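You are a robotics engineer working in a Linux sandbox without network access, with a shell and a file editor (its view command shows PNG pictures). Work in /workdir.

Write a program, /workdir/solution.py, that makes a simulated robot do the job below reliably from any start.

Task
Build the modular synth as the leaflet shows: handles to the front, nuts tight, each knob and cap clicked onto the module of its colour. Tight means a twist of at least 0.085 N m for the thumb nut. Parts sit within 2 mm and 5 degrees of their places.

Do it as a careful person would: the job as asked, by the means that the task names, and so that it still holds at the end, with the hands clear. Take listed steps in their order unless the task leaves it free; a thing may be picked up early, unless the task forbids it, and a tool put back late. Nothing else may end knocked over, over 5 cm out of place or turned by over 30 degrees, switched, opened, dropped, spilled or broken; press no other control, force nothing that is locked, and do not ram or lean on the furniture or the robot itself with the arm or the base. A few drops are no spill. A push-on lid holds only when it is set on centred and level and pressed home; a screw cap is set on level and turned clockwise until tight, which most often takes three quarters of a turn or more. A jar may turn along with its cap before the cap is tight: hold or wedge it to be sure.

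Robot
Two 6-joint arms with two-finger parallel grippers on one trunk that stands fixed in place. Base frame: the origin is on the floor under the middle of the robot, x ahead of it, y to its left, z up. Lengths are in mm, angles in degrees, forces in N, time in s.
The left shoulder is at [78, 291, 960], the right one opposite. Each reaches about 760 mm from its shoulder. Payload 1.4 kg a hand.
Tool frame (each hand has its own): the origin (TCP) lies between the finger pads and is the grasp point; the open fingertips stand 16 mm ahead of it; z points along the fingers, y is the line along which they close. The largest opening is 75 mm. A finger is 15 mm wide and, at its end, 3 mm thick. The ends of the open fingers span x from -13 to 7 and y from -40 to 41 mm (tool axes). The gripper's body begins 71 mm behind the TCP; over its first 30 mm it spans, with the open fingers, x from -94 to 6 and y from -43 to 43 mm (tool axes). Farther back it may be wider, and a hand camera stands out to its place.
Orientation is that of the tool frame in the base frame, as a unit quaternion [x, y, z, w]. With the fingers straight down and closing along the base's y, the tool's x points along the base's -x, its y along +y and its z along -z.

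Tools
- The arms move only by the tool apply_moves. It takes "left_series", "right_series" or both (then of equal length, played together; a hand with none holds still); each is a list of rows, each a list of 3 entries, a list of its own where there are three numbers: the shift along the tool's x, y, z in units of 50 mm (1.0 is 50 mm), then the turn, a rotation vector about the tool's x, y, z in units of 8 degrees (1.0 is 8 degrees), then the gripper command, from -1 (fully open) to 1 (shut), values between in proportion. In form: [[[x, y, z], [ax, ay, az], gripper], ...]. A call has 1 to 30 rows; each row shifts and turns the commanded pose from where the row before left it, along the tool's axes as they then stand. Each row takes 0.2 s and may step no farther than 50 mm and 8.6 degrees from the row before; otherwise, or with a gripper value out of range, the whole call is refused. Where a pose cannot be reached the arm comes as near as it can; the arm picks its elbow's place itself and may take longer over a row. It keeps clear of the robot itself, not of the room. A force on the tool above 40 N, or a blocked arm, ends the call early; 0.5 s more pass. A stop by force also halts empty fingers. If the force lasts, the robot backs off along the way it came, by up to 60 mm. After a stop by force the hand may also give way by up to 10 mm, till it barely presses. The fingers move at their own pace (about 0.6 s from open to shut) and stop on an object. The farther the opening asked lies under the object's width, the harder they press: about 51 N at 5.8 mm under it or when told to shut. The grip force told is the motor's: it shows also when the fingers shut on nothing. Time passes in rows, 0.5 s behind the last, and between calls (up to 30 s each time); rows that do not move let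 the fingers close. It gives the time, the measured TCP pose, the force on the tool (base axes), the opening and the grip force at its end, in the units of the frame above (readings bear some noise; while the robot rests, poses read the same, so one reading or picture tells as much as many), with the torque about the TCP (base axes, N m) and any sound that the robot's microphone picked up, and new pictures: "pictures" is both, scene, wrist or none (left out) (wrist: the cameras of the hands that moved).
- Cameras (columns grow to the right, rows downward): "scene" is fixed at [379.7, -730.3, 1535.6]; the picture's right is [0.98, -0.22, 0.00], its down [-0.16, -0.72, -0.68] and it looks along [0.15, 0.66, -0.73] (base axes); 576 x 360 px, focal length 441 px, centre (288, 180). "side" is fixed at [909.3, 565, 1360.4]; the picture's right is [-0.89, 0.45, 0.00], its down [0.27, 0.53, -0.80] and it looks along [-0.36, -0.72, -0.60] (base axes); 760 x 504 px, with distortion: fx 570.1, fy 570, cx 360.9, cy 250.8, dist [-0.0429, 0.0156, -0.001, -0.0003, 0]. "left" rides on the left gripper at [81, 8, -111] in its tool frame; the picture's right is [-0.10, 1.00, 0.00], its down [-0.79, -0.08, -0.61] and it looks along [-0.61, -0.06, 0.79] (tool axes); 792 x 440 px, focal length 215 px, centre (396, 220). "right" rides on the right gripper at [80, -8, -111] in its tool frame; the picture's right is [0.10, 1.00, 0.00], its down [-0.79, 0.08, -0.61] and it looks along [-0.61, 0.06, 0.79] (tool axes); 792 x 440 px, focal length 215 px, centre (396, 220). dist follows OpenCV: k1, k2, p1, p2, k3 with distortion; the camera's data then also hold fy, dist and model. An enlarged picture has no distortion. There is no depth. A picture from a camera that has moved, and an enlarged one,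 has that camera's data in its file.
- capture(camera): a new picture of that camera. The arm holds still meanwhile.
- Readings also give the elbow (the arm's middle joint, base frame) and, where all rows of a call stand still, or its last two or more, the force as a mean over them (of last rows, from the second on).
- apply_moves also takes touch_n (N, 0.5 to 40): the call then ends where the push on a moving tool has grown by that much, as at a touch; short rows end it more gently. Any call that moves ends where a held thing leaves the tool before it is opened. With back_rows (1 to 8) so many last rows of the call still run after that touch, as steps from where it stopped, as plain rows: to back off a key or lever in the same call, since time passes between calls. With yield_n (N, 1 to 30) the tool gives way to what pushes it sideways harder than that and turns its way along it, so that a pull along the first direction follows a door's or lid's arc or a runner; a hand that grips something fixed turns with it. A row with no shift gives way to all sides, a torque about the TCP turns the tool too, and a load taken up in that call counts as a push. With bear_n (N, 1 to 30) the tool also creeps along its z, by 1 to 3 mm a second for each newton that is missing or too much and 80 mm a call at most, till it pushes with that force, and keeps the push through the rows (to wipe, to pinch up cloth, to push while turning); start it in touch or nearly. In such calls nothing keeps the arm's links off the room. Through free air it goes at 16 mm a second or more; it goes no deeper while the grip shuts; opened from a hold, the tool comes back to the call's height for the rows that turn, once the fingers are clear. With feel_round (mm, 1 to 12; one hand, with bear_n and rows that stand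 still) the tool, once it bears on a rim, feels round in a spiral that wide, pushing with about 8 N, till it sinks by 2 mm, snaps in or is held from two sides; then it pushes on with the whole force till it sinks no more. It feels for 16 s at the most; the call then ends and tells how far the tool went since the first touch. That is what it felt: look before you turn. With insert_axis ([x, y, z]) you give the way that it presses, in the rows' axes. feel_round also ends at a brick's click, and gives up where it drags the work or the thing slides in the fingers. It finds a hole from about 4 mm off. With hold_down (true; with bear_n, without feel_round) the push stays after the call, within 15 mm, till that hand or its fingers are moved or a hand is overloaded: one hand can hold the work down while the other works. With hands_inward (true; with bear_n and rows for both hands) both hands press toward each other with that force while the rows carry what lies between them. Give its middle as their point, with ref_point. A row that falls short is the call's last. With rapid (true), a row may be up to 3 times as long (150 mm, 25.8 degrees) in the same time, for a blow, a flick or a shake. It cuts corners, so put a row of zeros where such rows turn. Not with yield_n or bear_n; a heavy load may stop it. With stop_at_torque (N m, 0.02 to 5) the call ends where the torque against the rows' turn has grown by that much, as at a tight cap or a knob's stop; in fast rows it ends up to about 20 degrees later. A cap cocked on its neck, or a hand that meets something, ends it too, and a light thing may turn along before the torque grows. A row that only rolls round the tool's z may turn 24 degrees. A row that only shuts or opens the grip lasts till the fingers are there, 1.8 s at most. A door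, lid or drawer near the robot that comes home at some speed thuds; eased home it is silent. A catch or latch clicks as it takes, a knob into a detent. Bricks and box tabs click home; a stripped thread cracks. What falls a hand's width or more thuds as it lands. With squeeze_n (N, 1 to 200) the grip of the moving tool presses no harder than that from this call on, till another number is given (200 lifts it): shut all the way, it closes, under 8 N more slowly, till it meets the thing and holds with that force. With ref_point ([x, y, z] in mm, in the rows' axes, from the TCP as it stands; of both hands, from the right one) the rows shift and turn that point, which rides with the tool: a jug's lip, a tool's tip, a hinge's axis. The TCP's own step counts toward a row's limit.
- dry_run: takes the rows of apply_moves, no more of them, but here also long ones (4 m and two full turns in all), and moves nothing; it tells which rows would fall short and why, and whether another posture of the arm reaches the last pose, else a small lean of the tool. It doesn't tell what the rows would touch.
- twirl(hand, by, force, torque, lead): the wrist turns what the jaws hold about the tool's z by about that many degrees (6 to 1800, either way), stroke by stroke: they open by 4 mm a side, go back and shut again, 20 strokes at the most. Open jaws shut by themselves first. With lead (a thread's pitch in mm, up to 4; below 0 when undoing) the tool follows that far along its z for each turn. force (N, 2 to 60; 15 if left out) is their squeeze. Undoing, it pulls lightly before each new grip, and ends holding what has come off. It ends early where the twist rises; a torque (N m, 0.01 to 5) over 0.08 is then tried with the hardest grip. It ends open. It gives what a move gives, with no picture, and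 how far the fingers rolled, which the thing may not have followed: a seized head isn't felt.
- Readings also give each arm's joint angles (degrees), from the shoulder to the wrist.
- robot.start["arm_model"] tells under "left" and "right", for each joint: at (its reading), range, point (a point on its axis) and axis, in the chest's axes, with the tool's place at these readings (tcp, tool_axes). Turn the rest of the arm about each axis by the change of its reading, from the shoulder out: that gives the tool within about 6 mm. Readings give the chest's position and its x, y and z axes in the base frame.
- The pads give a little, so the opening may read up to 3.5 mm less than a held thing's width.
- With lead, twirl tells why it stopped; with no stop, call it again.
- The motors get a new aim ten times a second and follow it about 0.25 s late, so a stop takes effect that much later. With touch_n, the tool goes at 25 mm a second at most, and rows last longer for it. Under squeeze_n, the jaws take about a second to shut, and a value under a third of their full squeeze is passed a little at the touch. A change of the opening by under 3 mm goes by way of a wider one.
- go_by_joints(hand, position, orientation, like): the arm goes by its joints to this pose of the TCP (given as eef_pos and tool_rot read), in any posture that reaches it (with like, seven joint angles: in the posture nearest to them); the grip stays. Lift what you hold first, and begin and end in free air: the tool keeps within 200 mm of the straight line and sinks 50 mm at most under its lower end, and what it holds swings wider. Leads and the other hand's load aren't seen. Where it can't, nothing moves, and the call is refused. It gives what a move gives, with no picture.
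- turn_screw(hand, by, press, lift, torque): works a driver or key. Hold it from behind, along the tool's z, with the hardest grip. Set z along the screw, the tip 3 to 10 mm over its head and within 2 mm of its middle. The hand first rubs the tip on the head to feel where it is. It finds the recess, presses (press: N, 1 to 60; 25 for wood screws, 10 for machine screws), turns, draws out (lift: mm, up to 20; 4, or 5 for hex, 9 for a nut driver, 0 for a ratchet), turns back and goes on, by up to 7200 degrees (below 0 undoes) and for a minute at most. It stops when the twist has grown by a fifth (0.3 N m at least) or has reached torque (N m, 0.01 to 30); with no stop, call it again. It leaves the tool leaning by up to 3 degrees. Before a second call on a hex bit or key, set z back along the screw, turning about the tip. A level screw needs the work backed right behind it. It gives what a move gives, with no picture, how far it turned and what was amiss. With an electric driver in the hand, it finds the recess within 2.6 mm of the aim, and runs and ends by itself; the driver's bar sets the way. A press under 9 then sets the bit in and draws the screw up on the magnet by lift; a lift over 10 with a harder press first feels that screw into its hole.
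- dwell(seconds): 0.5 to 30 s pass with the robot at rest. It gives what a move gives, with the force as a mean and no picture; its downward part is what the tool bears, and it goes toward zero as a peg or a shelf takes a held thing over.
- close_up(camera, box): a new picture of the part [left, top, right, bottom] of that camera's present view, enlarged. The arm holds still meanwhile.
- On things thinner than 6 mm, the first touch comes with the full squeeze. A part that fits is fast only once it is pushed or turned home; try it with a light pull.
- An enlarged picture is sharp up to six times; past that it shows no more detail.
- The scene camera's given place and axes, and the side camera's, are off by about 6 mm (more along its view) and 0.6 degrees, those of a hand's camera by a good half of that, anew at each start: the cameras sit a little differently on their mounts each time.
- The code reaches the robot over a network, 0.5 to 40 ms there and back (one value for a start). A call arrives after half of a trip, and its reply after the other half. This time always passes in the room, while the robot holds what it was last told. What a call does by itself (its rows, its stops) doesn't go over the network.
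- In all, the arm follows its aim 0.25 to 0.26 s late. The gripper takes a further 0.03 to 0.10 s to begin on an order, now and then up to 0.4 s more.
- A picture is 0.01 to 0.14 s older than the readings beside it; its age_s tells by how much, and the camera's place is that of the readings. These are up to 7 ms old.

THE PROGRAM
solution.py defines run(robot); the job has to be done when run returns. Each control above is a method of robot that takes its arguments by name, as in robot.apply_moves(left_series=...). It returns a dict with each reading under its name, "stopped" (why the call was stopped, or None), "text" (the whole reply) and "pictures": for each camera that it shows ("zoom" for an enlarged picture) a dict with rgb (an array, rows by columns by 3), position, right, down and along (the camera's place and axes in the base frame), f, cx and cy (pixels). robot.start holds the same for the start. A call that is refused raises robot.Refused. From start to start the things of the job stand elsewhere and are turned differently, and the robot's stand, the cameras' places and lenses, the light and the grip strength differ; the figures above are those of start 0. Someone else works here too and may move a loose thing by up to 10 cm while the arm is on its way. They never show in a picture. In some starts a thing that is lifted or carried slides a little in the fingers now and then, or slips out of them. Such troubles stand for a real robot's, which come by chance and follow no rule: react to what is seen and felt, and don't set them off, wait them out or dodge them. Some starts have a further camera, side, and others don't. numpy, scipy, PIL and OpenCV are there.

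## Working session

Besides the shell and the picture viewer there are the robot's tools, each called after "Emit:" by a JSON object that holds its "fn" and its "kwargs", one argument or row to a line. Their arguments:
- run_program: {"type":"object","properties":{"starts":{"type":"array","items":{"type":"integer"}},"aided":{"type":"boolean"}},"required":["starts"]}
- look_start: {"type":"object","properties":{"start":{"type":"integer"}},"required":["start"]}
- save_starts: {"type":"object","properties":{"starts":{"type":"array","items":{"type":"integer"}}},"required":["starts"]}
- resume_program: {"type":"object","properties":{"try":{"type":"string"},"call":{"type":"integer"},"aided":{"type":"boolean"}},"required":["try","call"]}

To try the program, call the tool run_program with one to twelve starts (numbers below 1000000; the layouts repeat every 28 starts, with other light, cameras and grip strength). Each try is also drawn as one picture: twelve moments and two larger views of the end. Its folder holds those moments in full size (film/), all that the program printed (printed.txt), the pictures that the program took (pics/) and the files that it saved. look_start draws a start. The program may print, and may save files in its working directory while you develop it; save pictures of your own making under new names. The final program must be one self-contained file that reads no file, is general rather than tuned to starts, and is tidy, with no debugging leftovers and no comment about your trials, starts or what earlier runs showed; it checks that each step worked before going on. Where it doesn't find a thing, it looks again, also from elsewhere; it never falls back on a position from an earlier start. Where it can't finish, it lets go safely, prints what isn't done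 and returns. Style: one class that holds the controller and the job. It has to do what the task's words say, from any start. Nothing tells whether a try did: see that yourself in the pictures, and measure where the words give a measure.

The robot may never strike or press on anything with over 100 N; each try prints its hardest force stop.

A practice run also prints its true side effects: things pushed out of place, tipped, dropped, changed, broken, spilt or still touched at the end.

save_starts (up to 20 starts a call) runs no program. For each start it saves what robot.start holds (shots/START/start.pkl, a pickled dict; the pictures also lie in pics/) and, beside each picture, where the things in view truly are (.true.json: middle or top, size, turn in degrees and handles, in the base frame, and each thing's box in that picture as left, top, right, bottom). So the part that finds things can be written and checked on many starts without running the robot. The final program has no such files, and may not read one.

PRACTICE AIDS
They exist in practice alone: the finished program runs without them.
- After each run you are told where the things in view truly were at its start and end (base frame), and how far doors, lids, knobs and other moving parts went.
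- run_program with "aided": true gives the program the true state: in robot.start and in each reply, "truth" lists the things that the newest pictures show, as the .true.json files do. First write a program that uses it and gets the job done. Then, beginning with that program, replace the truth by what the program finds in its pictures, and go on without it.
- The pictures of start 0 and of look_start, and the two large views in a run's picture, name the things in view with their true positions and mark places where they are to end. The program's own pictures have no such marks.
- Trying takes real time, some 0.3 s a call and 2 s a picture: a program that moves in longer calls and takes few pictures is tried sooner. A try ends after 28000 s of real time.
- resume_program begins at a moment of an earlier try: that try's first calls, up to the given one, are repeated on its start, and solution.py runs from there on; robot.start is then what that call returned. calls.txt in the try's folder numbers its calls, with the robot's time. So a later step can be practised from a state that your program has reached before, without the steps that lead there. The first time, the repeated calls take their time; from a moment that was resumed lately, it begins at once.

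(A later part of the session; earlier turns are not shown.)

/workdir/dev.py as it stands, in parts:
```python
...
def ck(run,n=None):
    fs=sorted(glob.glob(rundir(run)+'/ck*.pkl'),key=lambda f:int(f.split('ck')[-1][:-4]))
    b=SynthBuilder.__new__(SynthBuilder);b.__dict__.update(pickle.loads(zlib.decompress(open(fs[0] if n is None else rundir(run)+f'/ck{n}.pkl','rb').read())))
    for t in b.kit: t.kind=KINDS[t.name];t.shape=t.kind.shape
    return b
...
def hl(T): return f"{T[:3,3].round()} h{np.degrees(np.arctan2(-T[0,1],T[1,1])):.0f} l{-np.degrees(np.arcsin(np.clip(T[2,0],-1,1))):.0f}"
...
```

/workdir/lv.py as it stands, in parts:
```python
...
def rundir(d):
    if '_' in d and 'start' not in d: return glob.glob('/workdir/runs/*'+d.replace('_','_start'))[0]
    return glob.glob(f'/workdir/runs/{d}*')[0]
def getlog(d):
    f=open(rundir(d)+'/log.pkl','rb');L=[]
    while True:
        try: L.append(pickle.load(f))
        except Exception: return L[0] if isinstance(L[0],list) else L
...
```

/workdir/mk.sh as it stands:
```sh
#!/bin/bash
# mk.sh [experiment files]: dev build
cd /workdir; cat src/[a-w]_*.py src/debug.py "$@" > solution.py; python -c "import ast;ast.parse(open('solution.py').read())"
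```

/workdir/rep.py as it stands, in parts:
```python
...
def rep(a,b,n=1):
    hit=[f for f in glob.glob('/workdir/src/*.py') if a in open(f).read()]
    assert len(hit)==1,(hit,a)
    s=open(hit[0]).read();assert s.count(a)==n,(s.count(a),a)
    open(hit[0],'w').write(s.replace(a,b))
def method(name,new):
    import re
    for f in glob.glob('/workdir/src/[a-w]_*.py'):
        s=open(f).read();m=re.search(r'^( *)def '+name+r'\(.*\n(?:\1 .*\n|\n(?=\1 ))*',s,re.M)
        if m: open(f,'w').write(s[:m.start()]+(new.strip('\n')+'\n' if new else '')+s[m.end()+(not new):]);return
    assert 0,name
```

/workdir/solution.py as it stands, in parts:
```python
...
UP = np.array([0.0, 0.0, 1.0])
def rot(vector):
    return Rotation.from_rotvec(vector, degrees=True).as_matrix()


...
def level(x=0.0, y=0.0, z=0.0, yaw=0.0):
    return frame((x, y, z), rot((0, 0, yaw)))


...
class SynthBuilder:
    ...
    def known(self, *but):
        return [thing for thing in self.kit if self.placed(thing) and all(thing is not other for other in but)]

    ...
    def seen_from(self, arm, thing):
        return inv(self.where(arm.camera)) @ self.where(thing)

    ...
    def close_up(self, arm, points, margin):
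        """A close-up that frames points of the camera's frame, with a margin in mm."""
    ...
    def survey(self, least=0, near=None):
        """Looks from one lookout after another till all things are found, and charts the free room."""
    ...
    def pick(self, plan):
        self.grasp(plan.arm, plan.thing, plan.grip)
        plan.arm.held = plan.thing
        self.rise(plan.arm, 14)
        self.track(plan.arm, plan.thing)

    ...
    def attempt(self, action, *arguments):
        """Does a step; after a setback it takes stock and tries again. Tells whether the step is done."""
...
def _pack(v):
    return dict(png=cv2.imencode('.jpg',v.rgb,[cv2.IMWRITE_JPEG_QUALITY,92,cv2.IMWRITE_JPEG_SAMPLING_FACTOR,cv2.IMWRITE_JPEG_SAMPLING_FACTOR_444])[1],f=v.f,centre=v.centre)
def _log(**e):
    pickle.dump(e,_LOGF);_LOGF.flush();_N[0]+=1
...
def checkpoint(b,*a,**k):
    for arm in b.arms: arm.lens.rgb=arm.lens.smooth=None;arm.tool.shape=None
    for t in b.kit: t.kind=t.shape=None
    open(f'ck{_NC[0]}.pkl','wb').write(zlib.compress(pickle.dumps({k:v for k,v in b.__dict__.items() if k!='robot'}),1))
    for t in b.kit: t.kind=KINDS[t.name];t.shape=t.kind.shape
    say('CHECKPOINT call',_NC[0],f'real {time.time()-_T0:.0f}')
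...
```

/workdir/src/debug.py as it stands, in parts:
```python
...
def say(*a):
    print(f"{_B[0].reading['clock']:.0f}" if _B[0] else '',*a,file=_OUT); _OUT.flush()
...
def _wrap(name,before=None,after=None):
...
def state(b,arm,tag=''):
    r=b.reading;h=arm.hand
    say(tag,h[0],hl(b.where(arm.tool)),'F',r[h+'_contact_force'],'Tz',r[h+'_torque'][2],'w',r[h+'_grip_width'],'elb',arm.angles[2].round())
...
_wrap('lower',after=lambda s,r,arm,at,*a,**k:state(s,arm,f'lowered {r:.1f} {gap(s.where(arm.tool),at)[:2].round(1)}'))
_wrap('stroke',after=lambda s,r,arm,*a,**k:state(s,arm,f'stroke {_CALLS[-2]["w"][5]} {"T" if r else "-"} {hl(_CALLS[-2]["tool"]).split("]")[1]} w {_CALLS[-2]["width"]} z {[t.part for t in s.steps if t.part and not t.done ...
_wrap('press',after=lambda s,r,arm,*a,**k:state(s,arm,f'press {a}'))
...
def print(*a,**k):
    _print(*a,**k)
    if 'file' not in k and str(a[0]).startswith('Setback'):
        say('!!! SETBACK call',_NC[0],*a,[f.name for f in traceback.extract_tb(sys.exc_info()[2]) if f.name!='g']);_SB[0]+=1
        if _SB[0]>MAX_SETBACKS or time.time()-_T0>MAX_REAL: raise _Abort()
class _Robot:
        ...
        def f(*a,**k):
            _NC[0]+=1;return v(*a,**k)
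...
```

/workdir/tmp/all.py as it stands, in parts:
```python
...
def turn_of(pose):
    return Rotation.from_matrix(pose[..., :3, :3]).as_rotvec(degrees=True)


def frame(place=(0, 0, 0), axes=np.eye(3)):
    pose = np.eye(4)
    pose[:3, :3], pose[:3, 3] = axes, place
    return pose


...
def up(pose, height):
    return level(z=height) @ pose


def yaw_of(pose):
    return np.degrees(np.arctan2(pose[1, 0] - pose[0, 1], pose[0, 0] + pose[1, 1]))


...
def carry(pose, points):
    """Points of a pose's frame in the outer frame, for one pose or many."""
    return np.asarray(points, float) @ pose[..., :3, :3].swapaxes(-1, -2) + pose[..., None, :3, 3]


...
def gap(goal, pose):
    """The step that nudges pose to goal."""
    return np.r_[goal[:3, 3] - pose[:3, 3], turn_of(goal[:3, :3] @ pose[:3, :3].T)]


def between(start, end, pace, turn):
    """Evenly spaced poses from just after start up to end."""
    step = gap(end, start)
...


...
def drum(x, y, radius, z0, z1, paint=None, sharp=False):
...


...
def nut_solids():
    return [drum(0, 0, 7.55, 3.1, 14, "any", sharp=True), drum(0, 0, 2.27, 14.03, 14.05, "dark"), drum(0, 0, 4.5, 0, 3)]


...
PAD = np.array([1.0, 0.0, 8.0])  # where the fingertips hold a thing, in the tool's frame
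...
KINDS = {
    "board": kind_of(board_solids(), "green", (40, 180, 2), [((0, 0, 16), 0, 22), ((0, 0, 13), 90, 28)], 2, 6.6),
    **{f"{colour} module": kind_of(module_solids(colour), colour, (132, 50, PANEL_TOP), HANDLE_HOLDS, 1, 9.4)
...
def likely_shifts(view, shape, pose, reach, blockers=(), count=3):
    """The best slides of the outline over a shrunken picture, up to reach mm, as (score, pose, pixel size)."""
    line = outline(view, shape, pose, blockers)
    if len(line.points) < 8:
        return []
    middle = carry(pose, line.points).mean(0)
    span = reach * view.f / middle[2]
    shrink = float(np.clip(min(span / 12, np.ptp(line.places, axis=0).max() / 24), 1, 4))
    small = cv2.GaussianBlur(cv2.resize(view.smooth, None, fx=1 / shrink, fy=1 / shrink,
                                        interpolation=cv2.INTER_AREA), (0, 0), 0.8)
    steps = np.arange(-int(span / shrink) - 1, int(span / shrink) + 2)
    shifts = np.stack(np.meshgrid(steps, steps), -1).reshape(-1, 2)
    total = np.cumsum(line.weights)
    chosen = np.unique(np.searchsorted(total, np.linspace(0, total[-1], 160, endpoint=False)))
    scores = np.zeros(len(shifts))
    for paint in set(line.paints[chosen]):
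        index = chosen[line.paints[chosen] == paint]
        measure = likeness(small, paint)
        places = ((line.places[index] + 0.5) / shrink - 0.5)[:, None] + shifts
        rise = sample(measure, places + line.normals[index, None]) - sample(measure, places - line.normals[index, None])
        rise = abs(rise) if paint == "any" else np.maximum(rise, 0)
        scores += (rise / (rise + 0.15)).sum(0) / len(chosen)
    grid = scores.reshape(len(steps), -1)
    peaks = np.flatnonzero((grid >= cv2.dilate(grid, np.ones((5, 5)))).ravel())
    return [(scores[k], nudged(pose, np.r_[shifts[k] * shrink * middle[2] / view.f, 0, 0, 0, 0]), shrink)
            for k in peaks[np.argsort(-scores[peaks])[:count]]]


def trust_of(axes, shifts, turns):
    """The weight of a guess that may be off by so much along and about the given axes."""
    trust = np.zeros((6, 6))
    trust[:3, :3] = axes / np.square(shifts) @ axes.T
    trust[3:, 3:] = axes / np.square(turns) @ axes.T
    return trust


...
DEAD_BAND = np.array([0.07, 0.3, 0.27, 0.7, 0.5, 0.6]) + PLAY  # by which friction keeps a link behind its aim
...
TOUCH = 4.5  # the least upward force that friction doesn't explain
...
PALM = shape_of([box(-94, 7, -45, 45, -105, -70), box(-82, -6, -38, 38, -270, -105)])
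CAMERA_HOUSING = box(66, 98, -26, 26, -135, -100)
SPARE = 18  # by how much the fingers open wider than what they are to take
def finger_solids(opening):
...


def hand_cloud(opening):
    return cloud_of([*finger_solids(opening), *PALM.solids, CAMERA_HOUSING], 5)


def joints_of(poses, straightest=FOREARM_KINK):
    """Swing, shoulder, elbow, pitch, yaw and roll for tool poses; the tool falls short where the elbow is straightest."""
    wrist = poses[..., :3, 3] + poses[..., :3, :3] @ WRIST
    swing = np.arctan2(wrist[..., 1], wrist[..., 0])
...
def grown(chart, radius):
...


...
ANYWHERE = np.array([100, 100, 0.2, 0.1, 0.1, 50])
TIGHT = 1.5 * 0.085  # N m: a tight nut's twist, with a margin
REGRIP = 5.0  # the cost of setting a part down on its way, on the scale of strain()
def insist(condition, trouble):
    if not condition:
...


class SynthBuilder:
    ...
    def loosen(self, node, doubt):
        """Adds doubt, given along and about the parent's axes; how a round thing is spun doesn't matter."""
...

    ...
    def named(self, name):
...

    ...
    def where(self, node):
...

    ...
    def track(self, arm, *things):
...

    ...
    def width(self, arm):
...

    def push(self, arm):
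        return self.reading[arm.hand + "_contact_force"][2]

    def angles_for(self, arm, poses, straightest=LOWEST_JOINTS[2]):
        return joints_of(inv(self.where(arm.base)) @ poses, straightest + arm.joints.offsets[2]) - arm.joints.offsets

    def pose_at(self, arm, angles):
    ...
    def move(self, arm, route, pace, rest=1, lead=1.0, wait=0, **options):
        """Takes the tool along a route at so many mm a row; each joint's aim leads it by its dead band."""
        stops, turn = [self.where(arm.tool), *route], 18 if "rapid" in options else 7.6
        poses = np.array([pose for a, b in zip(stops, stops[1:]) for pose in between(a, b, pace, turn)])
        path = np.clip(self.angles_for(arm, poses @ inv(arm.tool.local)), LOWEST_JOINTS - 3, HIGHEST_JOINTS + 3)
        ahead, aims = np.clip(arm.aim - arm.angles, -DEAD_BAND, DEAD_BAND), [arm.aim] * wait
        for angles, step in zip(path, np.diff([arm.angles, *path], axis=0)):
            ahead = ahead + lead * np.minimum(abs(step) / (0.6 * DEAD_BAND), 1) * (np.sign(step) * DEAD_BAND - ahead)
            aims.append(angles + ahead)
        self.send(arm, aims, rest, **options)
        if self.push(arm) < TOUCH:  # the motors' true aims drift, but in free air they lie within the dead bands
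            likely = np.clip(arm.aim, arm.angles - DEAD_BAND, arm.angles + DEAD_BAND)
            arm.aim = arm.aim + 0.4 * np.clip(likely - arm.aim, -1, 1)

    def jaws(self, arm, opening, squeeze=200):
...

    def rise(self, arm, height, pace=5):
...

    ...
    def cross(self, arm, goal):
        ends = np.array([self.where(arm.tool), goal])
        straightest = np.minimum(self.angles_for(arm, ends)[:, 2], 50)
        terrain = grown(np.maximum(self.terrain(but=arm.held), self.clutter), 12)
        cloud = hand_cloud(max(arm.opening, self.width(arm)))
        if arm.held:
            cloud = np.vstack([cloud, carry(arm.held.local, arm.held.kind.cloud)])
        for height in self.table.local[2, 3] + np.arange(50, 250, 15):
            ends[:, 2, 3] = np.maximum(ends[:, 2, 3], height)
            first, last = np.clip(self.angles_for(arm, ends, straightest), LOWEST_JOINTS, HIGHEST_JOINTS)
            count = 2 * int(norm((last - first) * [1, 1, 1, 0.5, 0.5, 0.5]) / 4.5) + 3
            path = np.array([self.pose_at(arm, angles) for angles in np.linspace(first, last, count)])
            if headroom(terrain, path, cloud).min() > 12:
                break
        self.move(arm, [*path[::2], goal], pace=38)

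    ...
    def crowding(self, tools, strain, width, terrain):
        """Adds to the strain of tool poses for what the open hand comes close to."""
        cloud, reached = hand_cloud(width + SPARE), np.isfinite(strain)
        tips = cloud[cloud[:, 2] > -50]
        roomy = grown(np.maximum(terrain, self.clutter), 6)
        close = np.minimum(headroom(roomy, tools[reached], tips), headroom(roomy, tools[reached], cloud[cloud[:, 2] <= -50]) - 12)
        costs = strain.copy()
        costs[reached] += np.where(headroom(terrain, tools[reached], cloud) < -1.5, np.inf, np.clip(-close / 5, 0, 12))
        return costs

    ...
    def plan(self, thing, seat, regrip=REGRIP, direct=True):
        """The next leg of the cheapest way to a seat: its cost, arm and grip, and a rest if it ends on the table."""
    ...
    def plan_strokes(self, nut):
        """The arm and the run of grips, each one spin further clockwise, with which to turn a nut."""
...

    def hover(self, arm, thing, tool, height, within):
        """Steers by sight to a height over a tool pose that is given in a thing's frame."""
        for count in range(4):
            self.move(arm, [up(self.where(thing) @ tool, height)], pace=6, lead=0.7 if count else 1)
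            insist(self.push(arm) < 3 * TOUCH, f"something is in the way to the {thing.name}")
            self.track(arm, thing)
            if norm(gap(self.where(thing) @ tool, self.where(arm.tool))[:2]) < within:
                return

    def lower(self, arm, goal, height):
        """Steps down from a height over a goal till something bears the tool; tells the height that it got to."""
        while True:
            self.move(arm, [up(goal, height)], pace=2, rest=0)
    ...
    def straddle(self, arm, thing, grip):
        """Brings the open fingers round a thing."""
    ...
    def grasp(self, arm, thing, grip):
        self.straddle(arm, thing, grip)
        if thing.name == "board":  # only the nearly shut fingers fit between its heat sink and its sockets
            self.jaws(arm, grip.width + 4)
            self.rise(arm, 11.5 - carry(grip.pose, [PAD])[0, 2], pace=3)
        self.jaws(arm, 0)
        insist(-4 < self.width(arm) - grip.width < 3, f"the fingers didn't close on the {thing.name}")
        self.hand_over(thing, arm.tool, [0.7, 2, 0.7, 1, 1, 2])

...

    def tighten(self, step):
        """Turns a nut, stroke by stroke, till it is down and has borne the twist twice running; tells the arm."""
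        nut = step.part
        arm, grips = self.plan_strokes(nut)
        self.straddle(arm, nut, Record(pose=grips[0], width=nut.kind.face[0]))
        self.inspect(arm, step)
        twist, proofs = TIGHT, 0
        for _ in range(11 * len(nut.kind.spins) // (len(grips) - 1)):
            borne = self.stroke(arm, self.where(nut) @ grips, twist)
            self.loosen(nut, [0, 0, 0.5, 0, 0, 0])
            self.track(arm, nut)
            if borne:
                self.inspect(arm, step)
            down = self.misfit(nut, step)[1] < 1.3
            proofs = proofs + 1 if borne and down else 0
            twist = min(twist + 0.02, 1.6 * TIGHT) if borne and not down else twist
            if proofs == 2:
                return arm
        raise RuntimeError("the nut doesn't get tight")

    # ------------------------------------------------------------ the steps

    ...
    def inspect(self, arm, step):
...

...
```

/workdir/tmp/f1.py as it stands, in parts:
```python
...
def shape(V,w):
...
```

```bash
cd /workdir && cat rep.py && cat src/a_head.py src/b_shapes.py && cat dev.py | head -60
```

```text
import glob
def rep(a,b,n=1):
    hit=[f for f in glob.glob('/workdir/src/*.py') if a in open(f).read()]
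    assert len(hit)==1,(hit,a)
    s=open(hit[0]).read();assert s.count(a)==n,(s.count(a),a)
    open(hit[0],'w').write(s.replace(a,b))
def method(name,new):
    import re
    for f in glob.glob('/workdir/src/[a-w]_*.py'):
        s=open(f).read();m=re.search(r'^( *)def '+name+r'\(.*\n(?:\1 .*\n|\n(?=\1 ))*',s,re.M)
        if m: open(f,'w').write(s[:m.start()]+(new.strip('\n')+'\n' if new else '')+s[m.end()+(not new):]);return
    assert 0,name
"""Builds the modular synth: power board, four modules, thumb nuts, knobs and slider caps.

The arms' readings are too rough for the fits, so each grasp and each fit is steered by the
hand camera, which measures the part and its place by matching their outlines to a model.
Lengths are in mm and angles in degrees; a pose is a 4 x 4 matrix.
"""
from itertools import combinations, product
from types import SimpleNamespace as Record

import cv2
import numpy as np
from numpy.linalg import inv, norm
from scipy.spatial import ConvexHull
from scipy.spatial.transform import Rotation

# ---------------------------------------------------------------- poses

UP = np.array([0.0, 0.0, 1.0])


def rot(vector):
    return Rotation.from_rotvec(vector, degrees=True).as_matrix()


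def turn_of(pose):
    return Rotation.from_matrix(pose[..., :3, :3]).as_rotvec(degrees=True)


def frame(place=(0, 0, 0), axes=np.eye(3)):
    pose = np.eye(4)
    pose[:3, :3], pose[:3, 3] = axes, place
    return pose


def level(x=0.0, y=0.0, z=0.0, yaw=0.0):
    return frame((x, y, z), rot((0, 0, yaw)))


def up(pose, height):
    return level(z=height) @ pose


def yaw_of(pose):
    return np.degrees(np.arctan2(pose[1, 0] - pose[0, 1], pose[0, 0] + pose[1, 1]))


def tilt_of(pose):
    return np.degrees(np.arccos(np.clip(pose[2, 2], -1, 1)))


def wrap(angle, period=360):
    return (angle + period / 2) % period - period / 2


def carry(pose, points):
    """Points of a pose's frame in the outer frame, for one pose or many."""
    return np.asarray(points, float) @ pose[..., :3, :3].swapaxes(-1, -2) + pose[..., None, :3, 3]


def nudged(pose, step):
    """The pose shifted by step[:3] and turned about its own origin by step[3:], in outer axes."""
    return frame(pose[:3, 3] + step[:3], rot(step[3:]) @ pose[:3, :3])


def gap(goal, pose):
    """The step that nudges pose to goal."""
    return np.r_[goal[:3, 3] - pose[:3, 3], turn_of(goal[:3, :3] @ pose[:3, :3].T)]


def between(start, end, pace, turn):
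    """Evenly spaced poses from just after start up to end."""
    step = gap(end, start)
    count = int(max(norm(step[:3]) / pace, norm(step[3:]) / turn)) + 1
    return [nudged(start, step * (k + 1) / count) for k in range(count)]


def both(axes):
    """Takes both halves of a nudge from the given axes to the outer ones."""
    return np.kron(np.eye(2), axes)


def turning(points, axes, place):
    """The nudges at a place by one degree about each of the axes through the points, as columns."""
    return np.vstack([np.radians(np.cross(axes, place - points)).T, axes.T])


# ---------------------------------------------------------------- shapes

def convex(corners, paint=None, sharp=False):
    """A solid. Its paint says how its outline shows, if at all; a sharp one also shows the edges within its outline."""
    return Record(corners=np.array(corners, float), paint=paint, sharp=sharp)


def prism(rim, z0, z1, paint=None, sharp=False):
    return convex([(x, y, z) for x, y in rim for z in (z0, z1)], paint, sharp)


def box(x0, x1, y0, y1, z0, z1, paint=None):
    return prism(list(product((x0, x1), (y0, y1))), z0, z1, paint)


def ring(x, y, radius, sides=32):
    angles = np.arange(sides) * 2 * np.pi / sides
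    return np.c_[x + radius * np.cos(angles), y + radius * np.sin(angles)]


def drum(x, y, radius, z0, z1, paint=None, sharp=False):
    return prism(ring(x, y, radius, 32 if radius > 4 else 16), z0, z1, paint, sharp)


def lathed(x, y, profile, paint=None, sides=32):
    return convex(np.vstack([np.c_[ring(x, y, r, sides), np.full(sides, z)] for r, z in profile]), paint)


def rounded_box(x0, x1, y0, y1, z0, z1, radius, paint=None):
    ends = np.sort([[x0, x1], [y0, y1], [z0, z1]])
    core = np.array(list(product(*(ends + [radius, -radius]))))
    ways = np.array([way for way in product((-1, 0, 1), repeat=3) if any(way)])
    return convex((core[:, None] + radius * ways / norm(ways, axis=1)[:, None]).reshape(-1, 3), paint)


def moved(solids, pose):
    return [convex(carry(pose, solid.corners), solid.paint, solid.sharp) for solid in solids]


def cloud_of(solids, count=6):
    """Points spread through solids of few corners."""
    return np.unique(np.vstack([np.linspace(a, b, count) for solid in solids
                                for a, b in combinations(solid.corners, 2)]), axis=0)


def shape_of(solids, spacing=1.2):
    """Points along all edges of the solids, each with its edge's way and its two faces' normals."""
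    rows, bodies = [], []
    for index, solid in enumerate(solids):
        hull = ConvexHull(solid.corners)
        if hull.volume > 0.1 * hull.area:
            middle = solid.corners.mean(0)
            bodies.append((np.unique(hull.equations.round(5), axis=0), middle,
                           norm(solid.corners - middle, axis=1).max()))
        if solid.paint is None:
            continue
        normals = hull.equations[:, :3]
        for face, corner in product(range(len(normals)), range(3)):
            other = hull.neighbors[face, corner]
            if other > face and normals[face] @ normals[other] < 0.9999:
                a, b = solid.corners[np.delete(hull.simplices[face], corner)]
                count = max(1, round(norm(b - a) / spacing))
                rows += [np.r_[a + (b - a) * (k + 0.5) / count, (b - a) / count,
                               normals[face], normals[other], index] for k in range(count)]
    rows = np.reshape(rows, (-1, 13))
    for index, solid in enumerate(solids):
        planes = ConvexHull(solid.corners).equations
        alike = [k for k, other in enumerate(solids) if other.paint == solid.paint and k != index]
        seams = np.isin(rows[:, 12], alike) & ((rows[:, :3] @ planes[:, :3].T + planes[:, 3]).max(1) < 0.005)
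        rows = rows[~seams]
    owner = rows[:, 12].astype(int)
    sharp = np.array([solid.sharp for solid in solids])[owner] & ((rows[:, 6:9] * rows[:, 9:12]).sum(1) < 0.5)
    corners = np.vstack([solid.corners for solid in solids])
    return Record(solids=solids, bodies=bodies, corners=corners[ConvexHull(corners).vertices],
                  size=norm(corners[:, :2], axis=1).max(), points=rows[:, :3], steps=rows[:, 3:6],
                  faces=rows[:, 6:12].reshape(-1, 2, 3), sharp=sharp,
                  paints=np.array([str(solid.paint) for solid in solids])[owner])


def joined(parts):
    """One shape made of several, each given with its pose."""
    whole = Record(bodies=[(planes @ inv(pose), carry(pose, [middle])[0], radius)
                           for shape, pose in parts for planes, middle, radius in shape.bodies])
    whole.points, whole.steps, whole.faces, whole.sharp, whole.paints = map(np.concatenate, zip(*(
        (carry(pose, shape.points), shape.steps @ pose[:3, :3].T, shape.faces @ pose[:3, :3].T, shape.sharp, shape.paints)
        for shape, pose in parts)))
    return whole


def hidden(shape, eye, points, margin=0.0):
    """Which points a shape hides from the eye, all in the shape's frame."""
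    rays = eye - points
    lengths = norm(rays, axis=1)
    rays = rays / lengths[:, None]
    result = np.zeros(len(points), bool)
    for planes, middle, radius in shape.bodies:
        offsets = middle - points
        aside = (offsets ** 2).sum(1) - (offsets * rays).sum(1) ** 2
        near = np.flatnonzero(~result & (aside < (radius + abs(margin)) ** 2))
        if len(near):
            heights = points[near] @ planes[:, :3].T + planes[:, 3] - margin
            slopes = rays[near] @ planes[:, :3].T + 1e-12
            enter = np.where(slopes < 0, -heights / slopes, 0.0).max(1)
            leave = np.where(slopes > 0, -heights / slopes, np.inf).min(1)
            result[near] = np.minimum(leave, lengths[near]) > np.maximum(enter, 0) + 0.05
    return result


import zlib,pickle,sys,glob,json,time,os
sys.path.insert(0,'/workdir')
from lv import sheet,label,getlog,rundir
if os.path.exists('/workdir/tmp/a.png'): os.remove('/workdir/tmp/a.png')
open('/workdir/tmp/all.py','w').write(''.join(open(f).read() for f in sorted(glob.glob('/workdir/src/[a-w]_*.py'))))
exec(compile(open('/workdir/tmp/all.py').read(),'/workdir/tmp/all.py','exec'))
np.set_printoptions(precision=2,suppress=True,linewidth=200)
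def draw(view,fit,im=None,k=1):
    if im is None: im=cv2.resize(view.rgb,None,fx=k,fy=k,interpolation=cv2.INTER_CUBIC)
    for v,line,off,hit in fit.marks:
        if v is not view: continue
        P=(pixels(view,carry(fit.pose,line.points))+.5)*k-.5
        for p,h in zip(P,hit): cv2.circle(im,tuple(int(round(a*16)) for a in p),12,(0,255,0) if h else (255,0,255),-1,cv2.LINE_AA,4)
    return im
def unpack(v):
    return view_of(dict(rgb=cv2.imdecode(v['png'],1),f=v['f'],cx=v['centre'][0]+.5,cy=v['centre'][1]+.5))
def blockers_of(e):
    B=inv(e['cam']);T=B@e['tool']
    return [(PALM,T,.8)]+[(FINGERS[s],T@level(y=s*e['width']/2),.8) for s in (1,-1)]+[(KINDS[n].shape,B@P,-.3) for n,P in e['others']]
def ck(run,n=None):
    fs=sorted(glob.glob(rundir(run)+'/ck*.pkl'),key=lambda f:int(f.split('ck')[-1][:-4]))
    b=SynthBuilder.__new__(SynthBuilder);b.__dict__.update(pickle.loads(zlib.decompress(open(fs[0] if n is None else rundir(run)+f'/ck{n}.pkl','rb').read())))
    for t in b.kit: t.kind=KINDS[t.name];t.shape=t.kind.shape
    return b
def p6(T): return np.r_[T[:3,3],turn_of(T)].round(1)
def hl(T): return f"{T[:3,3].round()} h{np.degrees(np.arctan2(-T[0,1],T[1,1])):.0f} l{-np.degrees(np.arcsin(np.clip(T[2,0],-1,1))):.0f}"
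def truth_of(s):
    seen={}
    for f in glob.glob(f'/workdir/shots/{s}/**/*.true.json',recursive=True):
        for t in json.load(open(f))['things']: seen[(t['name'],tuple(t['centre']))]=t
    return list(seen.values())
```

```bash
cd /workdir
python - <<'E'
from rep import *
rep("""    shrink = float(np.clip(min(span / 12, np.ptp(line.places, axis=0).max() / 24), 1, 4))
""","""    shrink = max(float(np.clip(min(span / 12, np.ptp(line.places, axis=0).max() / 24), 1, 4)), span / 70)
""")
method('trust_of','')
rep("""        if self.push(arm) < TOUCH:  # the motors' true aims drift, but in free air they lie within the dead bands
            likely = np.clip(arm.aim, arm.angles - DEAD_BAND, arm.angles + DEAD_BAND)
            arm.aim = arm.aim + 0.4 * np.clip(likely - arm.aim, -1, 1)
""","""        if self.push(arm) < TOUCH and (arm.opening or arm.held):
            # The motors' true aims drift, but in free air they lie within the dead bands.
            drift = np.clip(arm.aim, arm.angles - DEAD_BAND, arm.angles + DEAD_BAND) - arm.aim
            arm.aim = arm.aim + drift - 0.6 * np.clip(drift, -0.5, 0.5)
""")
method('hover','''
    def hover(self, arm, thing, tool, height, within):
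        """Steers by sight to a height over a tool pose that is given in a thing's frame."""
        for count in range(6):
            self.move(arm, [up(self.where(thing) @ tool, height)], pace=6, lead=0.7 if count else 1)
            insist(self.push(arm) < 3 * TOUCH, f"something is in the way to the {thing.name}")
            self.track(arm, thing)
            miss = gap(up(self.where(thing) @ tool, height), self.where(arm.tool))
            if max(norm(miss[:2]) / within, abs(miss[2]) / 2.2) < max(1, count / 2.5):
                return
        raise RuntimeError(f"the hand doesn't get to the {thing.name}")
''')
method('hand_cloud','''
@cache
def hand_cloud(opening):
    """Points spread through the hand, and along its camera's sight of what lies between the fingers."""
    sight = np.linspace([[1, -6, 6], [1, 6, 6]], [[81, -8, -111], [81, 8, -111]], 20).reshape(-1, 3)
    return np.vstack([cloud_of(finger_solids(opening), 5), cloud_of([*PALM.solids, CAMERA_HOUSING], 16), sight])
''')
method('cloud_of','''
def cloud_of(solids, spacing):
    """Points spread over solids: along their edges, and twice as far apart across their faces."""
    points = []
    for solid in solids:
        for a, b, c in solid.corners[ConvexHull(solid.corners).simplices]:
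            points += [np.linspace(start, end, int(norm(end - start) / spacing) + 2) for start, end in ((a, b), (b, c), (c, a))]
            points.append([(a + b + c) / 3])
    points = np.vstack(points)
    return points[np.unique(np.rint(points / spacing), axis=0, return_index=True)[1]]
''')
rep("from itertools import combinations, product","from functools import cache\nfrom itertools import product")
rep("hand_cloud(max(arm.opening, self.width(arm)))","hand_cloud(round(max(arm.opening, self.width(arm))))")
rep("hand_cloud(width + SPARE)","hand_cloud(round(width + SPARE))")
rep("roomy = grown(np.maximum(terrain, self.clutter), 6)","roomy = grown(np.maximum(terrain, self.clutter), 8)")
rep("[((0, 0, 16), 0, 22), ((0, 0, 13), 90, 28)]","[((0, 0, 12), 90, 28)]")
rep("""        if thing.name == "board":  # only the nearly shut fingers fit between its heat sink and its sockets
            self.jaws(arm, grip.width + 4)
            self.rise(arm, 11.5 - carry(grip.pose, [PAD])[0, 2], pace=3)
""","")
rep("drum(0, 0, 7.55, 3.1, 14","drum(0, 0, 7.58, 3.1, 14")
rep("""    def push(self, arm):
        return self.reading[arm.hand + "_contact_force"][2]
""","""    def push(self, arm):
        return self.reading[arm.hand + "_contact_force"][2]

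    def twist(self, arm):
        return self.reading[arm.hand + "_torque"][2]
""")
rep("TIGHT = 1.5 * 0.085  # N m: a tight nut's twist, with a margin","TIGHT = 0.085  # N m: the least twist of a tight nut")
method('stroke','''
    def stroke(self, arm, tools):
        """Spins a nut through tool poses, or till it resists; tells the twist that it took to run freely, if it did."""
        arm.opening = 0
        self.move(arm, tools[1:], pace=10, wait=1, squeeze_n=28, rapid=True, stop_at_torque=1.5 * TIGHT)
        friction = None if self.reading["stopped"] else self.twist(arm)
        self.wind_back(arm, tools)
        return friction

    def last_stroke(self, arm, tools, twist, squeeze):
        """Turns a nut in small steps till it bears a twist, and lets go under that load; tells whether it bore it.

        A stop by torque won't do for this: the hand then springs back, and may take the nut along.
        """
        self.jaws(arm, 0, squeeze)
        for tool in [tool for start, end in zip(tools, tools[1:]) for tool in between(start, end, 10, 3.1)]:
            self.move(arm, [tool], pace=10, rest=0)
            if borne := self.twist(arm) > twist:
                break
        self.jaws(arm, 26)
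        self.wind_back(arm, tools)
        return borne

    def wind_back(self, arm, tools):
        reached = norm(turn_of(inv(self.where(arm.tool)) @ tools[1:]), axis=1).argmin()
        arm.opening = 26
        self.move(arm, tools[reached::-1], pace=10, rest=0, wait=1, squeeze_n=200, rapid=True)
''')
method('tighten','''
    def tighten(self, step):
        """Turns a nut, stroke by stroke, till it is down and bears well over the twist asked for; tells the arm."""
        nut = step.part
        arm, grips = self.plan_strokes(nut)
        self.straddle(arm, nut, Record(pose=grips[0], width=nut.kind.face[0]))
        self.inspect(arm, step)
        frictions = [0.1]
        for _ in range(11 * len(nut.kind.spins) // (len(grips) - 1)):
            friction = self.stroke(arm, self.where(nut) @ grips)
            self.loosen(nut, [0, 0, 0.5, 0, 0, 0])
            self.track(arm, nut)
            if friction is not None and friction < np.median(frictions) + TIGHT:
                frictions.append(friction)
                continue
            self.hover(arm, nut, grips[0], 0, within=1.8)
            if self.last_stroke(arm, self.where(nut) @ grips, np.median(frictions) + 1.8 * TIGHT, 36):
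                return arm
            self.track(arm, nut)
        raise RuntimeError("the nut doesn't get tight")
''')
rep("""_wrap('stroke',after=lambda s,r,arm,*a,**k:state(s,arm,f'stroke {_CALLS[-2]["w"][5]} {"T" if r else "-"}""","""_M=[0]
_wrap('last_stroke',lambda s,*a:_M.__setitem__(0,len(_CALLS)),lambda s,r,arm,tools,tw,*a:say('LAST',r,f'{tw:.2f}',' '.join(f"{yaw_of(c['tool']@inv(tools[0])):.1f}:{c['w'][5]*100:.0f}" for c in _CALLS[_M[0]:])))
_wrap('stroke',after=lambda s,r,arm,*a,**k:state(s,arm,f'stroke {_CALLS[-2]["w"][5]} {"T" if r is None else "-"}""")
E
python - <<'E'
exec(open('/workdir/dev.py').read())
t=time.time();c=hand_cloud(33);print(len(c),(c[:,2]>-50).sum(),time.time()-t)
b=ck('024_34',None)
import glob
fs=sorted(int(f.split('ck')[-1][:-4]) for f in glob.glob(rundir('024_34')+'/ck*.pkl'));print(fs)
b=ck('024_34',[f for f in fs if f<1195][-1]);st=next(s for s in b.steps if not s.done)
for p in b.named(st.name):
    if p.parent is b.table:
        t=time.time();r=b.plan(p,b.where(st.host)@st.seat);print(r.cost,r.arm.hand,hl(b.where(p)@r.grip.pose),r.rest,time.time()-t)
fs=sorted(int(f.split('ck')[-1][:-4]) for f in glob.glob(rundir('024_39')+'/ck*.pkl'))
b=ck('024_39',fs[-1]);st=next(s for s in b.steps if not s.done)
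for p in b.named(st.name):
    if p.parent is b.table:
        t=time.time();r=b.plan(p,b.where(st.host)@st.seat);print(r.cost,r.arm.hand,hl(b.where(p)@r.grip.pose),r.rest,time.time()-t)
for run in ('024_34','024_35','024_39','023_29','023_32','023_33'):
  fs=sorted(int(f.split('ck')[-1][:-4]) for f in glob.glob(rundir(run)+'/ck*.pkl'))
  b=ck(run,fs[1]);st=b.steps[0];p=b.named('board')[0]
  t=time.time();r=b.plan(p,b.where(st.host)@st.seat);print(run,r.cost,r.arm.hand,hl(b.where(p)@r.grip.pose),r.rest is not None,time.time()-t)
E
cat ov.py
```

```text
826 332 0.010399103164672852
[107, 180, 234, 258, 286, 334, 384, 423, 465, 577, 691, 709, 844, 987, 1026, 1070, 1109, 1139, 1183, 1205, 1250, 1284]
0.07367191716446396 right [ 476. -125.  760.] h90 l12 None 0.10645174980163574
0.9892359461126148 left [ 306. -101.  762.] h45 l20 None 0.07667875289916992
024_34 0.28834075913390456 left [483. 272. 759.] h-75 l12 False 0.028686046600341797
024_35 0.23951362290525358 left [350. 379. 761.] h75 l12 False 0.017421722412109375
024_39 0.10247419570107613 left [508. 153. 760.] h0 l12 False 0.017283201217651367
023_29 0.8148691874838476 left [509. 321. 760.] h-75 l16 False 0.01641058921813965
023_32 0.2422633948303175 left [352. 188. 761.] h-90 l12 False 0.016592741012573242
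023_33 0.43390742302325014 right [ 483. -341.  759.] h75 l12 False 0.015973806381225586
import sys,re
from lv import rundir
# ov.py RUN [t0 [t1]] : one line per step
for run in [a for a in sys.argv[1:] if '_' in a]:
    ts=[float(a) for a in sys.argv[1:] if '_' not in a]+[0,1e9][len([a for a in sys.argv[1:] if '_' not in a]):]
    out=[f'##### {run}'];prev=''
    for l in open(rundir(run)+'/o.txt'):
        m=re.match(r'(\d+) +(.*)',l)
        if not m: out.append('\n'+l.rstrip()[:160]);continue
        t,s=int(m[1]),re.sub(r' +',' ',m[2]).replace('[ ','[').replace('. ',' ').replace('.]',']')
        if not ts[0]<=t<=ts[1]: continue
        g=lambda p:(re.search(p,s) or [0,'?'])[1]
        if s.startswith('==='): out.append(f'\n{t} '+s[4:].replace('MOUNT ','').replace(' module','').split(' [')[0]+':')
        elif s.startswith('grasped'): out.append(f" <{g(r'grasped (.*?) [lr] ').split()[0]} {g(r' ([lr]) ')} {g(r'(h-?\d+ l-?\d+)')} e{g(r'elb (\d+)')}>")
        elif s.startswith('lowered'): out.append(f" v{g(r'lowered (\S+)')}e{g(r'elb (\d+)')}")
        elif s.startswith('misfit'):
            if s!=prev and not prev.startswith('stroke'): out.append(s[7:])
        elif s.startswith('STROKES'): out.append(f" S{s.split()[1][0]}{s.split()[2]}{s.split()[-1]}:")
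        elif s.startswith('stroke'): out.append(f" {round(100*float(s.split()[1]))}"+s.split()[2].strip('-')[:1]+(g(r' z (\S+)') if ' T ' in s else ''))
        elif s.startswith('HEARD'): out.append(' '+s[6:].upper())
        elif s.startswith('press'): out.append(' p'+g(r'\((\d+)'))
        elif s.startswith('!!!'): out.append(f"\n  !!! {t} c{g(r'call (\d+)')} "+re.sub(r'stopped in row.*?hand\): |; the commanded.*?one| \(the readings.*?\)|attempt|[\',]','',s.split('Setback: ')[1])[:170])
        elif s.startswith('SURVEY'): out.append(f"\n  {t} survey missing {g(r'MISSING (.*) z')}")
        elif s.startswith(('END','ABORT','NOTE')): out.append(f'\n{t} {s}')
        elif s.startswith('PLAN CASE'): out.append(' '+re.sub(r' 7\d\d\.?\d? -?0\S* -?0\S*','',s[10:])[:70])
        elif 'BAD' in s: out.append('x')
        if not s.startswith('#'): prev=s
    print(re.sub(r'x{6,}',lambda m:f'x{len(m[0])}',''.join(out)))
```

```bash
cd /workdir && sed -i "s/elif s.startswith(('END','ABORT','NOTE'))/elif s.startswith('LAST'): w=s.split();out.append(f' L{w[1][0]}{w[2]}\/{len(w)-6}['+' '.join(w[3:][-7:])+']')\n        elif s.startswith(('END','ABORT','NOTE'))/" ov.py && cat > tmp/y3.py <<'E'

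MAX_SETBACKS=12
def _rs(s,arm,spot):
    table=s.seen_from(arm,s.table)@frame(spot);v=s.close_up(arm,carry(table,[9*UP]),25)
    say(f'  #{_N[0]} spot',spot[:2]);_log(hand=arm.hand,name='spot',views=[_pack(v)],marks=[],share=0,cam=s.where(arm.camera),tool=s.where(arm.tool),width=s.width(arm),spot=spot,table=s.table.local[2,3],others=[(o.name,s.where(o)) for o in s.known()])
def experiment(b):
    b.attempt(b.get_ready);b.attempt(b.place_case)
    for k in (0,1,5): b.attempt(b.mount,b.steps[k])
    checkpoint(b)
    things=[t for t in b.known(b.case) if t.parent is b.table]
    for k,t in enumerate(sorted(things,key=lambda t:t.shape.size)):
        try:
            if t.parent is not b.table: continue
            plan=b.plan(t,b.where(t),regrip=np.inf);arm=plan.arm
            insist(np.isfinite(plan.cost),'no plan')
            place=b.where(t)[:3,3];b.pick(plan)
            forced=t.kind.small and k%2
            if forced:
                T=up(b.where(arm.tool),20);b.move(arm,[T,T@frame(axes=rot((42,0,0)))],pace=10);b.jaws(arm,b.width(arm)+5);b.move(arm,[up(T,30)],pace=10)
            else:
                b.rise(arm,40,pace=20);arm.opening=b.width(arm)+4;b.move(arm,[level(-15,0,10)@b.where(arm.tool)],pace=30)
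            arm.held=None;t.parent=None
            b.jaws(arm,70);say('NOTE',t.name,'forced' if forced else 'natural',place.round(),f'#{_N[0]}')
            v=b.close_up(arm,carry(inv(b.where(arm.camera)),[place+9*UP]),30+t.shape.size)
            _log(hand=arm.hand,name=t.name+(' F' if forced else ' N'),views=[_pack(v)],marks=[],share=0,cam=b.where(arm.camera),tool=b.where(arm.tool),width=b.width(arm),spot=place*[1,1,0],table=b.table.local[2,3],others=[(o.name,b.where(o)) for o in b.known()])
        except RuntimeError as e:
            print(f'Setback: {e}');b.attempt(b.empty_hands)
    checkpoint(b)
    _wrap('recognise_small',_rs)
    b.survey(least=4);checkpoint(b);b.attempt(b.withdraw)
E
./mk.sh tmp/y3.py; python -c "import ast;ast.parse(open('solution.py').read())"
```

```text
(no output)
```

Emit:
{"fn": "run_program", "kwargs": {
  "starts": [36,37,38],
  "aided": true
}}

```text
start 36: the program ran to its end; ended at 880 s after 1298 calls; force stops 0; side effects: none; picture: runs/025_start36/film.png
truly, at the start (base frame, mm): synth case middle [588.0, -126.0, 770.0], turned -87.0 degrees; power board middle [408.0, -144.0, 747.0], turned -59.0 degrees; oscillator module middle [596.0, 189.0, 763.0], turned -107.0 degrees; filter module middle [694.0, -381.0, 763.0], turned -73.0 degrees; envelope module middle [573.0, 87.0, 763.0], turned -80.0 degrees; mixer module middle [585.0, -293.0, 763.0], turned -88.0 degrees; thumb nut middle [382.0, -259.0, 747.0], turned 96.0 degrees; thumb nut middle [399.0, 168.0, 747.0], turned -137.0 degrees; thumb nut middle [373.0, 49.0, 747.0], turned 69.0 degrees; thumb nut middle [493.0, 156.0, 747.0], turned -137.0 degrees; knob middle [528.0, -367.0, 748.0], turned -121.0 degrees; knob middle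 [524.0, -419.0, 748.0], turned -77.0 degrees; knob middle [348.0, -307.0, 748.0], turned -160.0 degrees; knob middle [403.0, -25.0, 748.0], turned -121.0 degrees; knob middle [454.0, -1.0, 748.0], turned -165.0 degrees; knob middle [422.0, -319.0, 748.0], turned -104.0 degrees
truly, at the end (base frame, mm): synth case middle [408.0, -80.0, 770.0], turned -95.0 degrees; power board middle [409.0, -80.0, 758.0], turned 85.0 degrees; oscillator module middle [414.0, -5.0, 790.0], turned -95.0 degrees; filter module middle [686.0, -374.0, 763.0], turned -85.0 degrees; envelope module middle [567.0, 90.0, 763.0], turned -75.0 degrees; mixer module middle [585.0, -293.0, 763.0], turned -88.0 degrees; thumb nut middle [475.0, -9.0, 801.0], turned 99.0 degrees; thumb nut middle [415.0, 188.0, 747.0], turned 74.0 degrees; thumb nut middle [381.0, 130.0, 747.0], turned 94.0 degrees; thumb nut middle [494.0, 155.0, 747.0], turned -137.0 degrees; knob middle [526.0, -366.0, 748.0], turned -120.0 degrees; knob middle [465.0, -468.0, 749.0], turned -33.0 degrees; knob middle [346.0, -307.0, 748.0], turned -160.0 degrees; knob middle [359.0, 90.0, 749.0], turned -53.0 degrees; knob middle [379.0, 100.0, 748.0], turned -110.0 degrees; knob middle [408.0, -303.0, 748.0], turned -113.0 degrees
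Setback: the red module is not seen where it was expected.

start 37: the program ran to its end; ended at 826 s after 1226 calls; force stops 0; side effects: none; picture: runs/025_start37/film.png
truly, at the start (base frame, mm): synth case middle [618.0, -2.0, 770.0], turned -82.0 degrees; power board middle [428.0, 22.0, 747.0], turned -94.0 degrees; oscillator module middle [597.0, 262.0, 763.0], turned -69.0 degrees; filter module middle [682.0, -283.0, 763.0], turned -104.0 degrees; envelope module middle [620.0, 165.0, 763.0], turned -90.0 degrees; mixer module middle [635.0, -192.0, 763.0], turned -82.0 degrees; thumb nut middle [436.0, -167.0, 747.0], turned 135.0 degrees; thumb nut middle [468.0, 287.0, 747.0], turned 91.0 degrees; thumb nut middle [379.0, 142.0, 747.0], turned 87.0 degrees; thumb nut middle [495.0, 182.0, 747.0], turned 99.0 degrees; knob middle [398.0, -184.0, 748.0], turned 174.0 degrees; knob middle [496.0, -227.0, 748.0], turned -89.0 degrees; knob middle [493.0, -280.0, 748.0], turned -120.0 degrees; knob middle [407.0, 204.0, 748.0], turned -81.0 degrees; knob middle [498.0, 54.0, 748.0], turned -106.0 degrees; knob middle [537.0, -169.0, 748.0], turned -63.0 degrees
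truly, at the end (base frame, mm): synth case middle [444.0, 3.0, 770.0], turned -78.0 degrees; power board middle [444.0, 3.0, 758.0], turned -78.0 degrees; oscillator module middle [429.0, 77.0, 790.0], turned -78.0 degrees; filter module middle [674.0, -289.0, 763.0], turned -96.0 degrees; envelope module middle [618.0, 165.0, 763.0], turned -88.0 degrees; mixer module middle [629.0, -193.0, 763.0], turned -86.0 degrees; thumb nut middle [439.0, -165.0, 747.0], turned 135.0 degrees; thumb nut middle [469.0, 287.0, 747.0], turned 91.0 degrees; thumb nut middle [371.0, 138.0, 747.0], turned 95.0 degrees; thumb nut middle [488.0, 91.0, 801.0], turned 39.0 degrees; knob middle [396.0, -184.0, 748.0], turned 175.0 degrees; knob middle [484.0, -209.0, 749.0], turned -46.0 degrees; knob middle [492.0, -280.0, 748.0], turned -121.0 degrees; knob middle [402.0, 230.0, 748.0], turned 77.0 degrees; knob middle [443.0, 157.0, 748.0], turned -107.0 degrees; knob middle [542.0, -141.0, 749.0], turned -103.0 degrees
Setback: the board is not seen where it was expected.
Setback: something is in the way to the cap

start 38: the program ran to its end; ended at 743 s after 1201 calls; force stops 0; side effects: none; picture: runs/025_start38/film.png
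truly, at the start (base frame, mm): synth case middle [583.0, 39.0, 770.0], turned -101.0 degrees; power board middle [400.0, 13.0, 747.0], turned 111.0 degrees; oscillator module middle [552.0, 316.0, 763.0], turned -107.0 degrees; filter module middle [558.0, -228.0, 763.0], turned -104.0 degrees; envelope module middle [617.0, 219.0, 763.0], turned -79.0 degrees; mixer module middle [565.0, -136.0, 763.0], turned -90.0 degrees; thumb nut middle [355.0, -141.0, 747.0], turned 62.0 degrees; thumb nut middle [430.0, 333.0, 747.0], turned 106.0 degrees; thumb nut middle [423.0, 133.0, 747.0], turned 97.0 degrees; thumb nut middle [458.0, 243.0, 747.0], turned 110.0 degrees; knob middle [459.0, -161.0, 748.0], turned -80.0 degrees; knob middle [443.0, -228.0, 748.0], turned -167.0 degrees; knob middle [394.0, -123.0, 748.0], turned -70.0 degrees; knob middle [387.0, 295.0, 748.0], turned -110.0 degrees; knob middle [412.0, 208.0, 748.0], turned -92.0 degrees; knob middle [436.0, -107.0, 748.0], turned -88.0 degrees
truly, at the end (base frame, mm): synth case middle [433.0, 38.0, 770.0], turned -94.0 degrees; power board middle [434.0, 37.0, 758.0], turned 86.0 degrees; oscillator module middle [439.0, 114.0, 790.0], turned -94.0 degrees; filter module middle [553.0, -229.0, 763.0], turned -104.0 degrees; envelope module middle [615.0, 141.0, 763.0], turned -70.0 degrees; mixer module middle [563.0, -139.0, 763.0], turned -96.0 degrees; thumb nut middle [356.0, -142.0, 747.0], turned 64.0 degrees; thumb nut middle [427.0, 333.0, 747.0], turned 106.0 degrees; thumb nut middle [487.0, 387.0, 747.0], turned 159.0 degrees; thumb nut middle [499.0, 109.0, 801.0], turned 67.0 degrees; knob middle [460.0, -161.0, 748.0], turned -79.0 degrees; knob middle [497.0, -176.0, 749.0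], turned -32.0 degrees; knob middle [395.0, -123.0, 748.0], turned -70.0 degrees; knob middle [402.0, 294.0, 748.0], turned -103.0 degrees; knob middle [470.0, 264.0, 748.0], turned -94.0 degrees; knob middle [437.0, -107.0, 748.0], turned -88.0 degrees
Setback: the nut is not seen where it was expected
Setback: the yellow module is not seen where it was expected
```

```bash
cd /workdir; python ov.py 025_36 025_37 025_38 | grep -v NOTE | cut -c1-330; for r in 36 37 38; do grep LAST runs/025_start$r/o.txt; done; python - <<'E'
exec(open('/workdir/dev.py').read())
ims=[]
for r in ('025_36','025_37','025_38'):
    L=getlog(r)
    for i,e in enumerate(L):
        if e['name'][-2:] in (' F',' N'):
            im=cv2.imdecode(e['views'][0]['png'],1)[:,176:616];im=cv2.resize(im,(165,165),interpolation=cv2.INTER_AREA)
            cv2.putText(im,f"{r[4:]} {i} {e['name']}",(2,12),0,.38,(255,255,0),1);ims.append(im)
ims+=[0*ims[0]]*(-len(ims)%8)
cv2.imwrite('tmp/a.png',np.vstack([np.hstack(ims[k:k+8]) for k in range(0,len(ims),8)])[...,::-1])
E
```

```text
##### 025_36x58
  59 survey missing []
59 CASE: 33.7 [585.1 -130.5 2.6] -> [390 -80 2.6] ('right', '[-32 -109 53] h-0  <board r h-59 l-8 e99> v-0.4e92 <blue l h-45 l12 e76> v-0.2e117 <yellow l h-45 l12 e65> v-1.3e108 <nut l h-45 l12 e102> v-0.9e115 <case r h2 l16 e65>xx
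211 board: <board r h-90 l12 e95> v-1.1e96[0.7 -0.1][0.5 0.1]
252 red:xxx
  !!! 264 c316 the red module is not seen where it was expected [ mount fetch pick grasp straddle track]x
  272 survey missing []
272 red: <red l h-17 l12 e98> v-0.7e88[0.8 0.8][0.8 0.1]
307 nut: <nut r h0 l16 e128> v3.3e63[0.2 4.2] Sr10l20:[0.3 4.7] 9 4 9 5 6 6 3 7 7 4 8 3 3 7 6 -20T1.4 LT0.21/1[2.1:5 -1.1:22 -1.2:-2 0.2:-3][0.4 0.7] <nut l h-15 l12 e83>
  867 survey missing ['red knob', 'blue knob', 'yellow knob']
880 END calls 1298 real 1488
##### 025_37x55
  59 survey missing []
59 CASE: 28.8 [627 7.5 8.3] -> [454 0 8.3] ('left', '[-33 109 53] h-0 l24')xxx
  !!! 73 c109 the board is not seen where it was expected [ place_case stow shift pick grasp straddle track]
  84 survey missing []
84 CASE: 28.3 [627.4 6.8 8.3] -> [454 0 8.3] ('left', '[-33 109 53] h-0 l24') <board r h88 l12 e79>x v-2.3e113 <yellow l h-15 l12 e56> v-0.5e97 <case l h8 l24 e51>x
180 board: <board r h91 l12 e113> v-0.7e57[0.7 0 ][0.4 0.1]
218 red: <red l h22 l12 e56> v0.1e96[0.3 1.2][0.3 0 ]
258 nut: <nut l h-15 l12 e81> v6.8e65[3.7 7.3] v4.0e66[0.6 4.4] Sl11l12:[0.5 4.8] 5 4 4 7 0 6 6 4 1 4 5 6 6 6 -16T1.3 LT0.20/2[0.3:5 -1.1:20 -4.3:25 -4.6:0 -0.6:-7][0.6 0.9] <nut l h-0 l12 e95>
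  !!! 613 c605 something is in the way to the cap [experiment pick grasp straddle hover insist] <cap r h10 l-8 e67>
  812 survey missing ['nut', 'red knob', 'blue knob', 'yellow knob']
826 END calls 1226 real 1395
##### 025_38x61
  64 survey missing []
64 CASE: 20.9 [576.4 44.8 -10.8] -> [406 40 -10.8] ('left', '[-32 109 53] h-0 l <board l h-69 l12 e92> v1.5e138 <nut l h-30 l12 e108> v0.3e126 <case l h-11 l16 e60>
143 board: <board l h-90 l12 e138> v-1.6e87[1 -0.3][0.6 0.1]
175 red: <red l h-17 l12 e91> v-0.6e110[0.8 0.5][0.6 0 ]
206 nut: <nut l h0 l12 e108> v2.9e77[0.5 4.1] Sl11l12:[0 4.3] 6 8 9 8 7 6 8 8 7 5 8 4 6 -16T1.1 LT0.23/1[1.2:7 -1.4:24 -2.8:5 0.2:-4][0.3 -0.2] <nut l h30 l12 e117>
  !!! 392 c438 the nut is not seen where it was expected [experiment pick track] v-0.3e65 <nut r h30 l12 e118>
  !!! 602 c602 the yellow module is not seen where it was expected [experiment pick grasp straddle track] <white r h1 l12 e64>
  733 survey missing ['red knob']
743 END calls 1201 real 1300
490 LAST True 0.21 2.1:5 -1.1:22 -1.2:-2 0.2:-3
430 LAST True 0.20 0.3:5 -1.1:20 -4.3:25 -4.6:0 -0.6:-7
363 LAST True 0.23 1.2:7 -1.4:24 -2.8:5 0.2:-4
```

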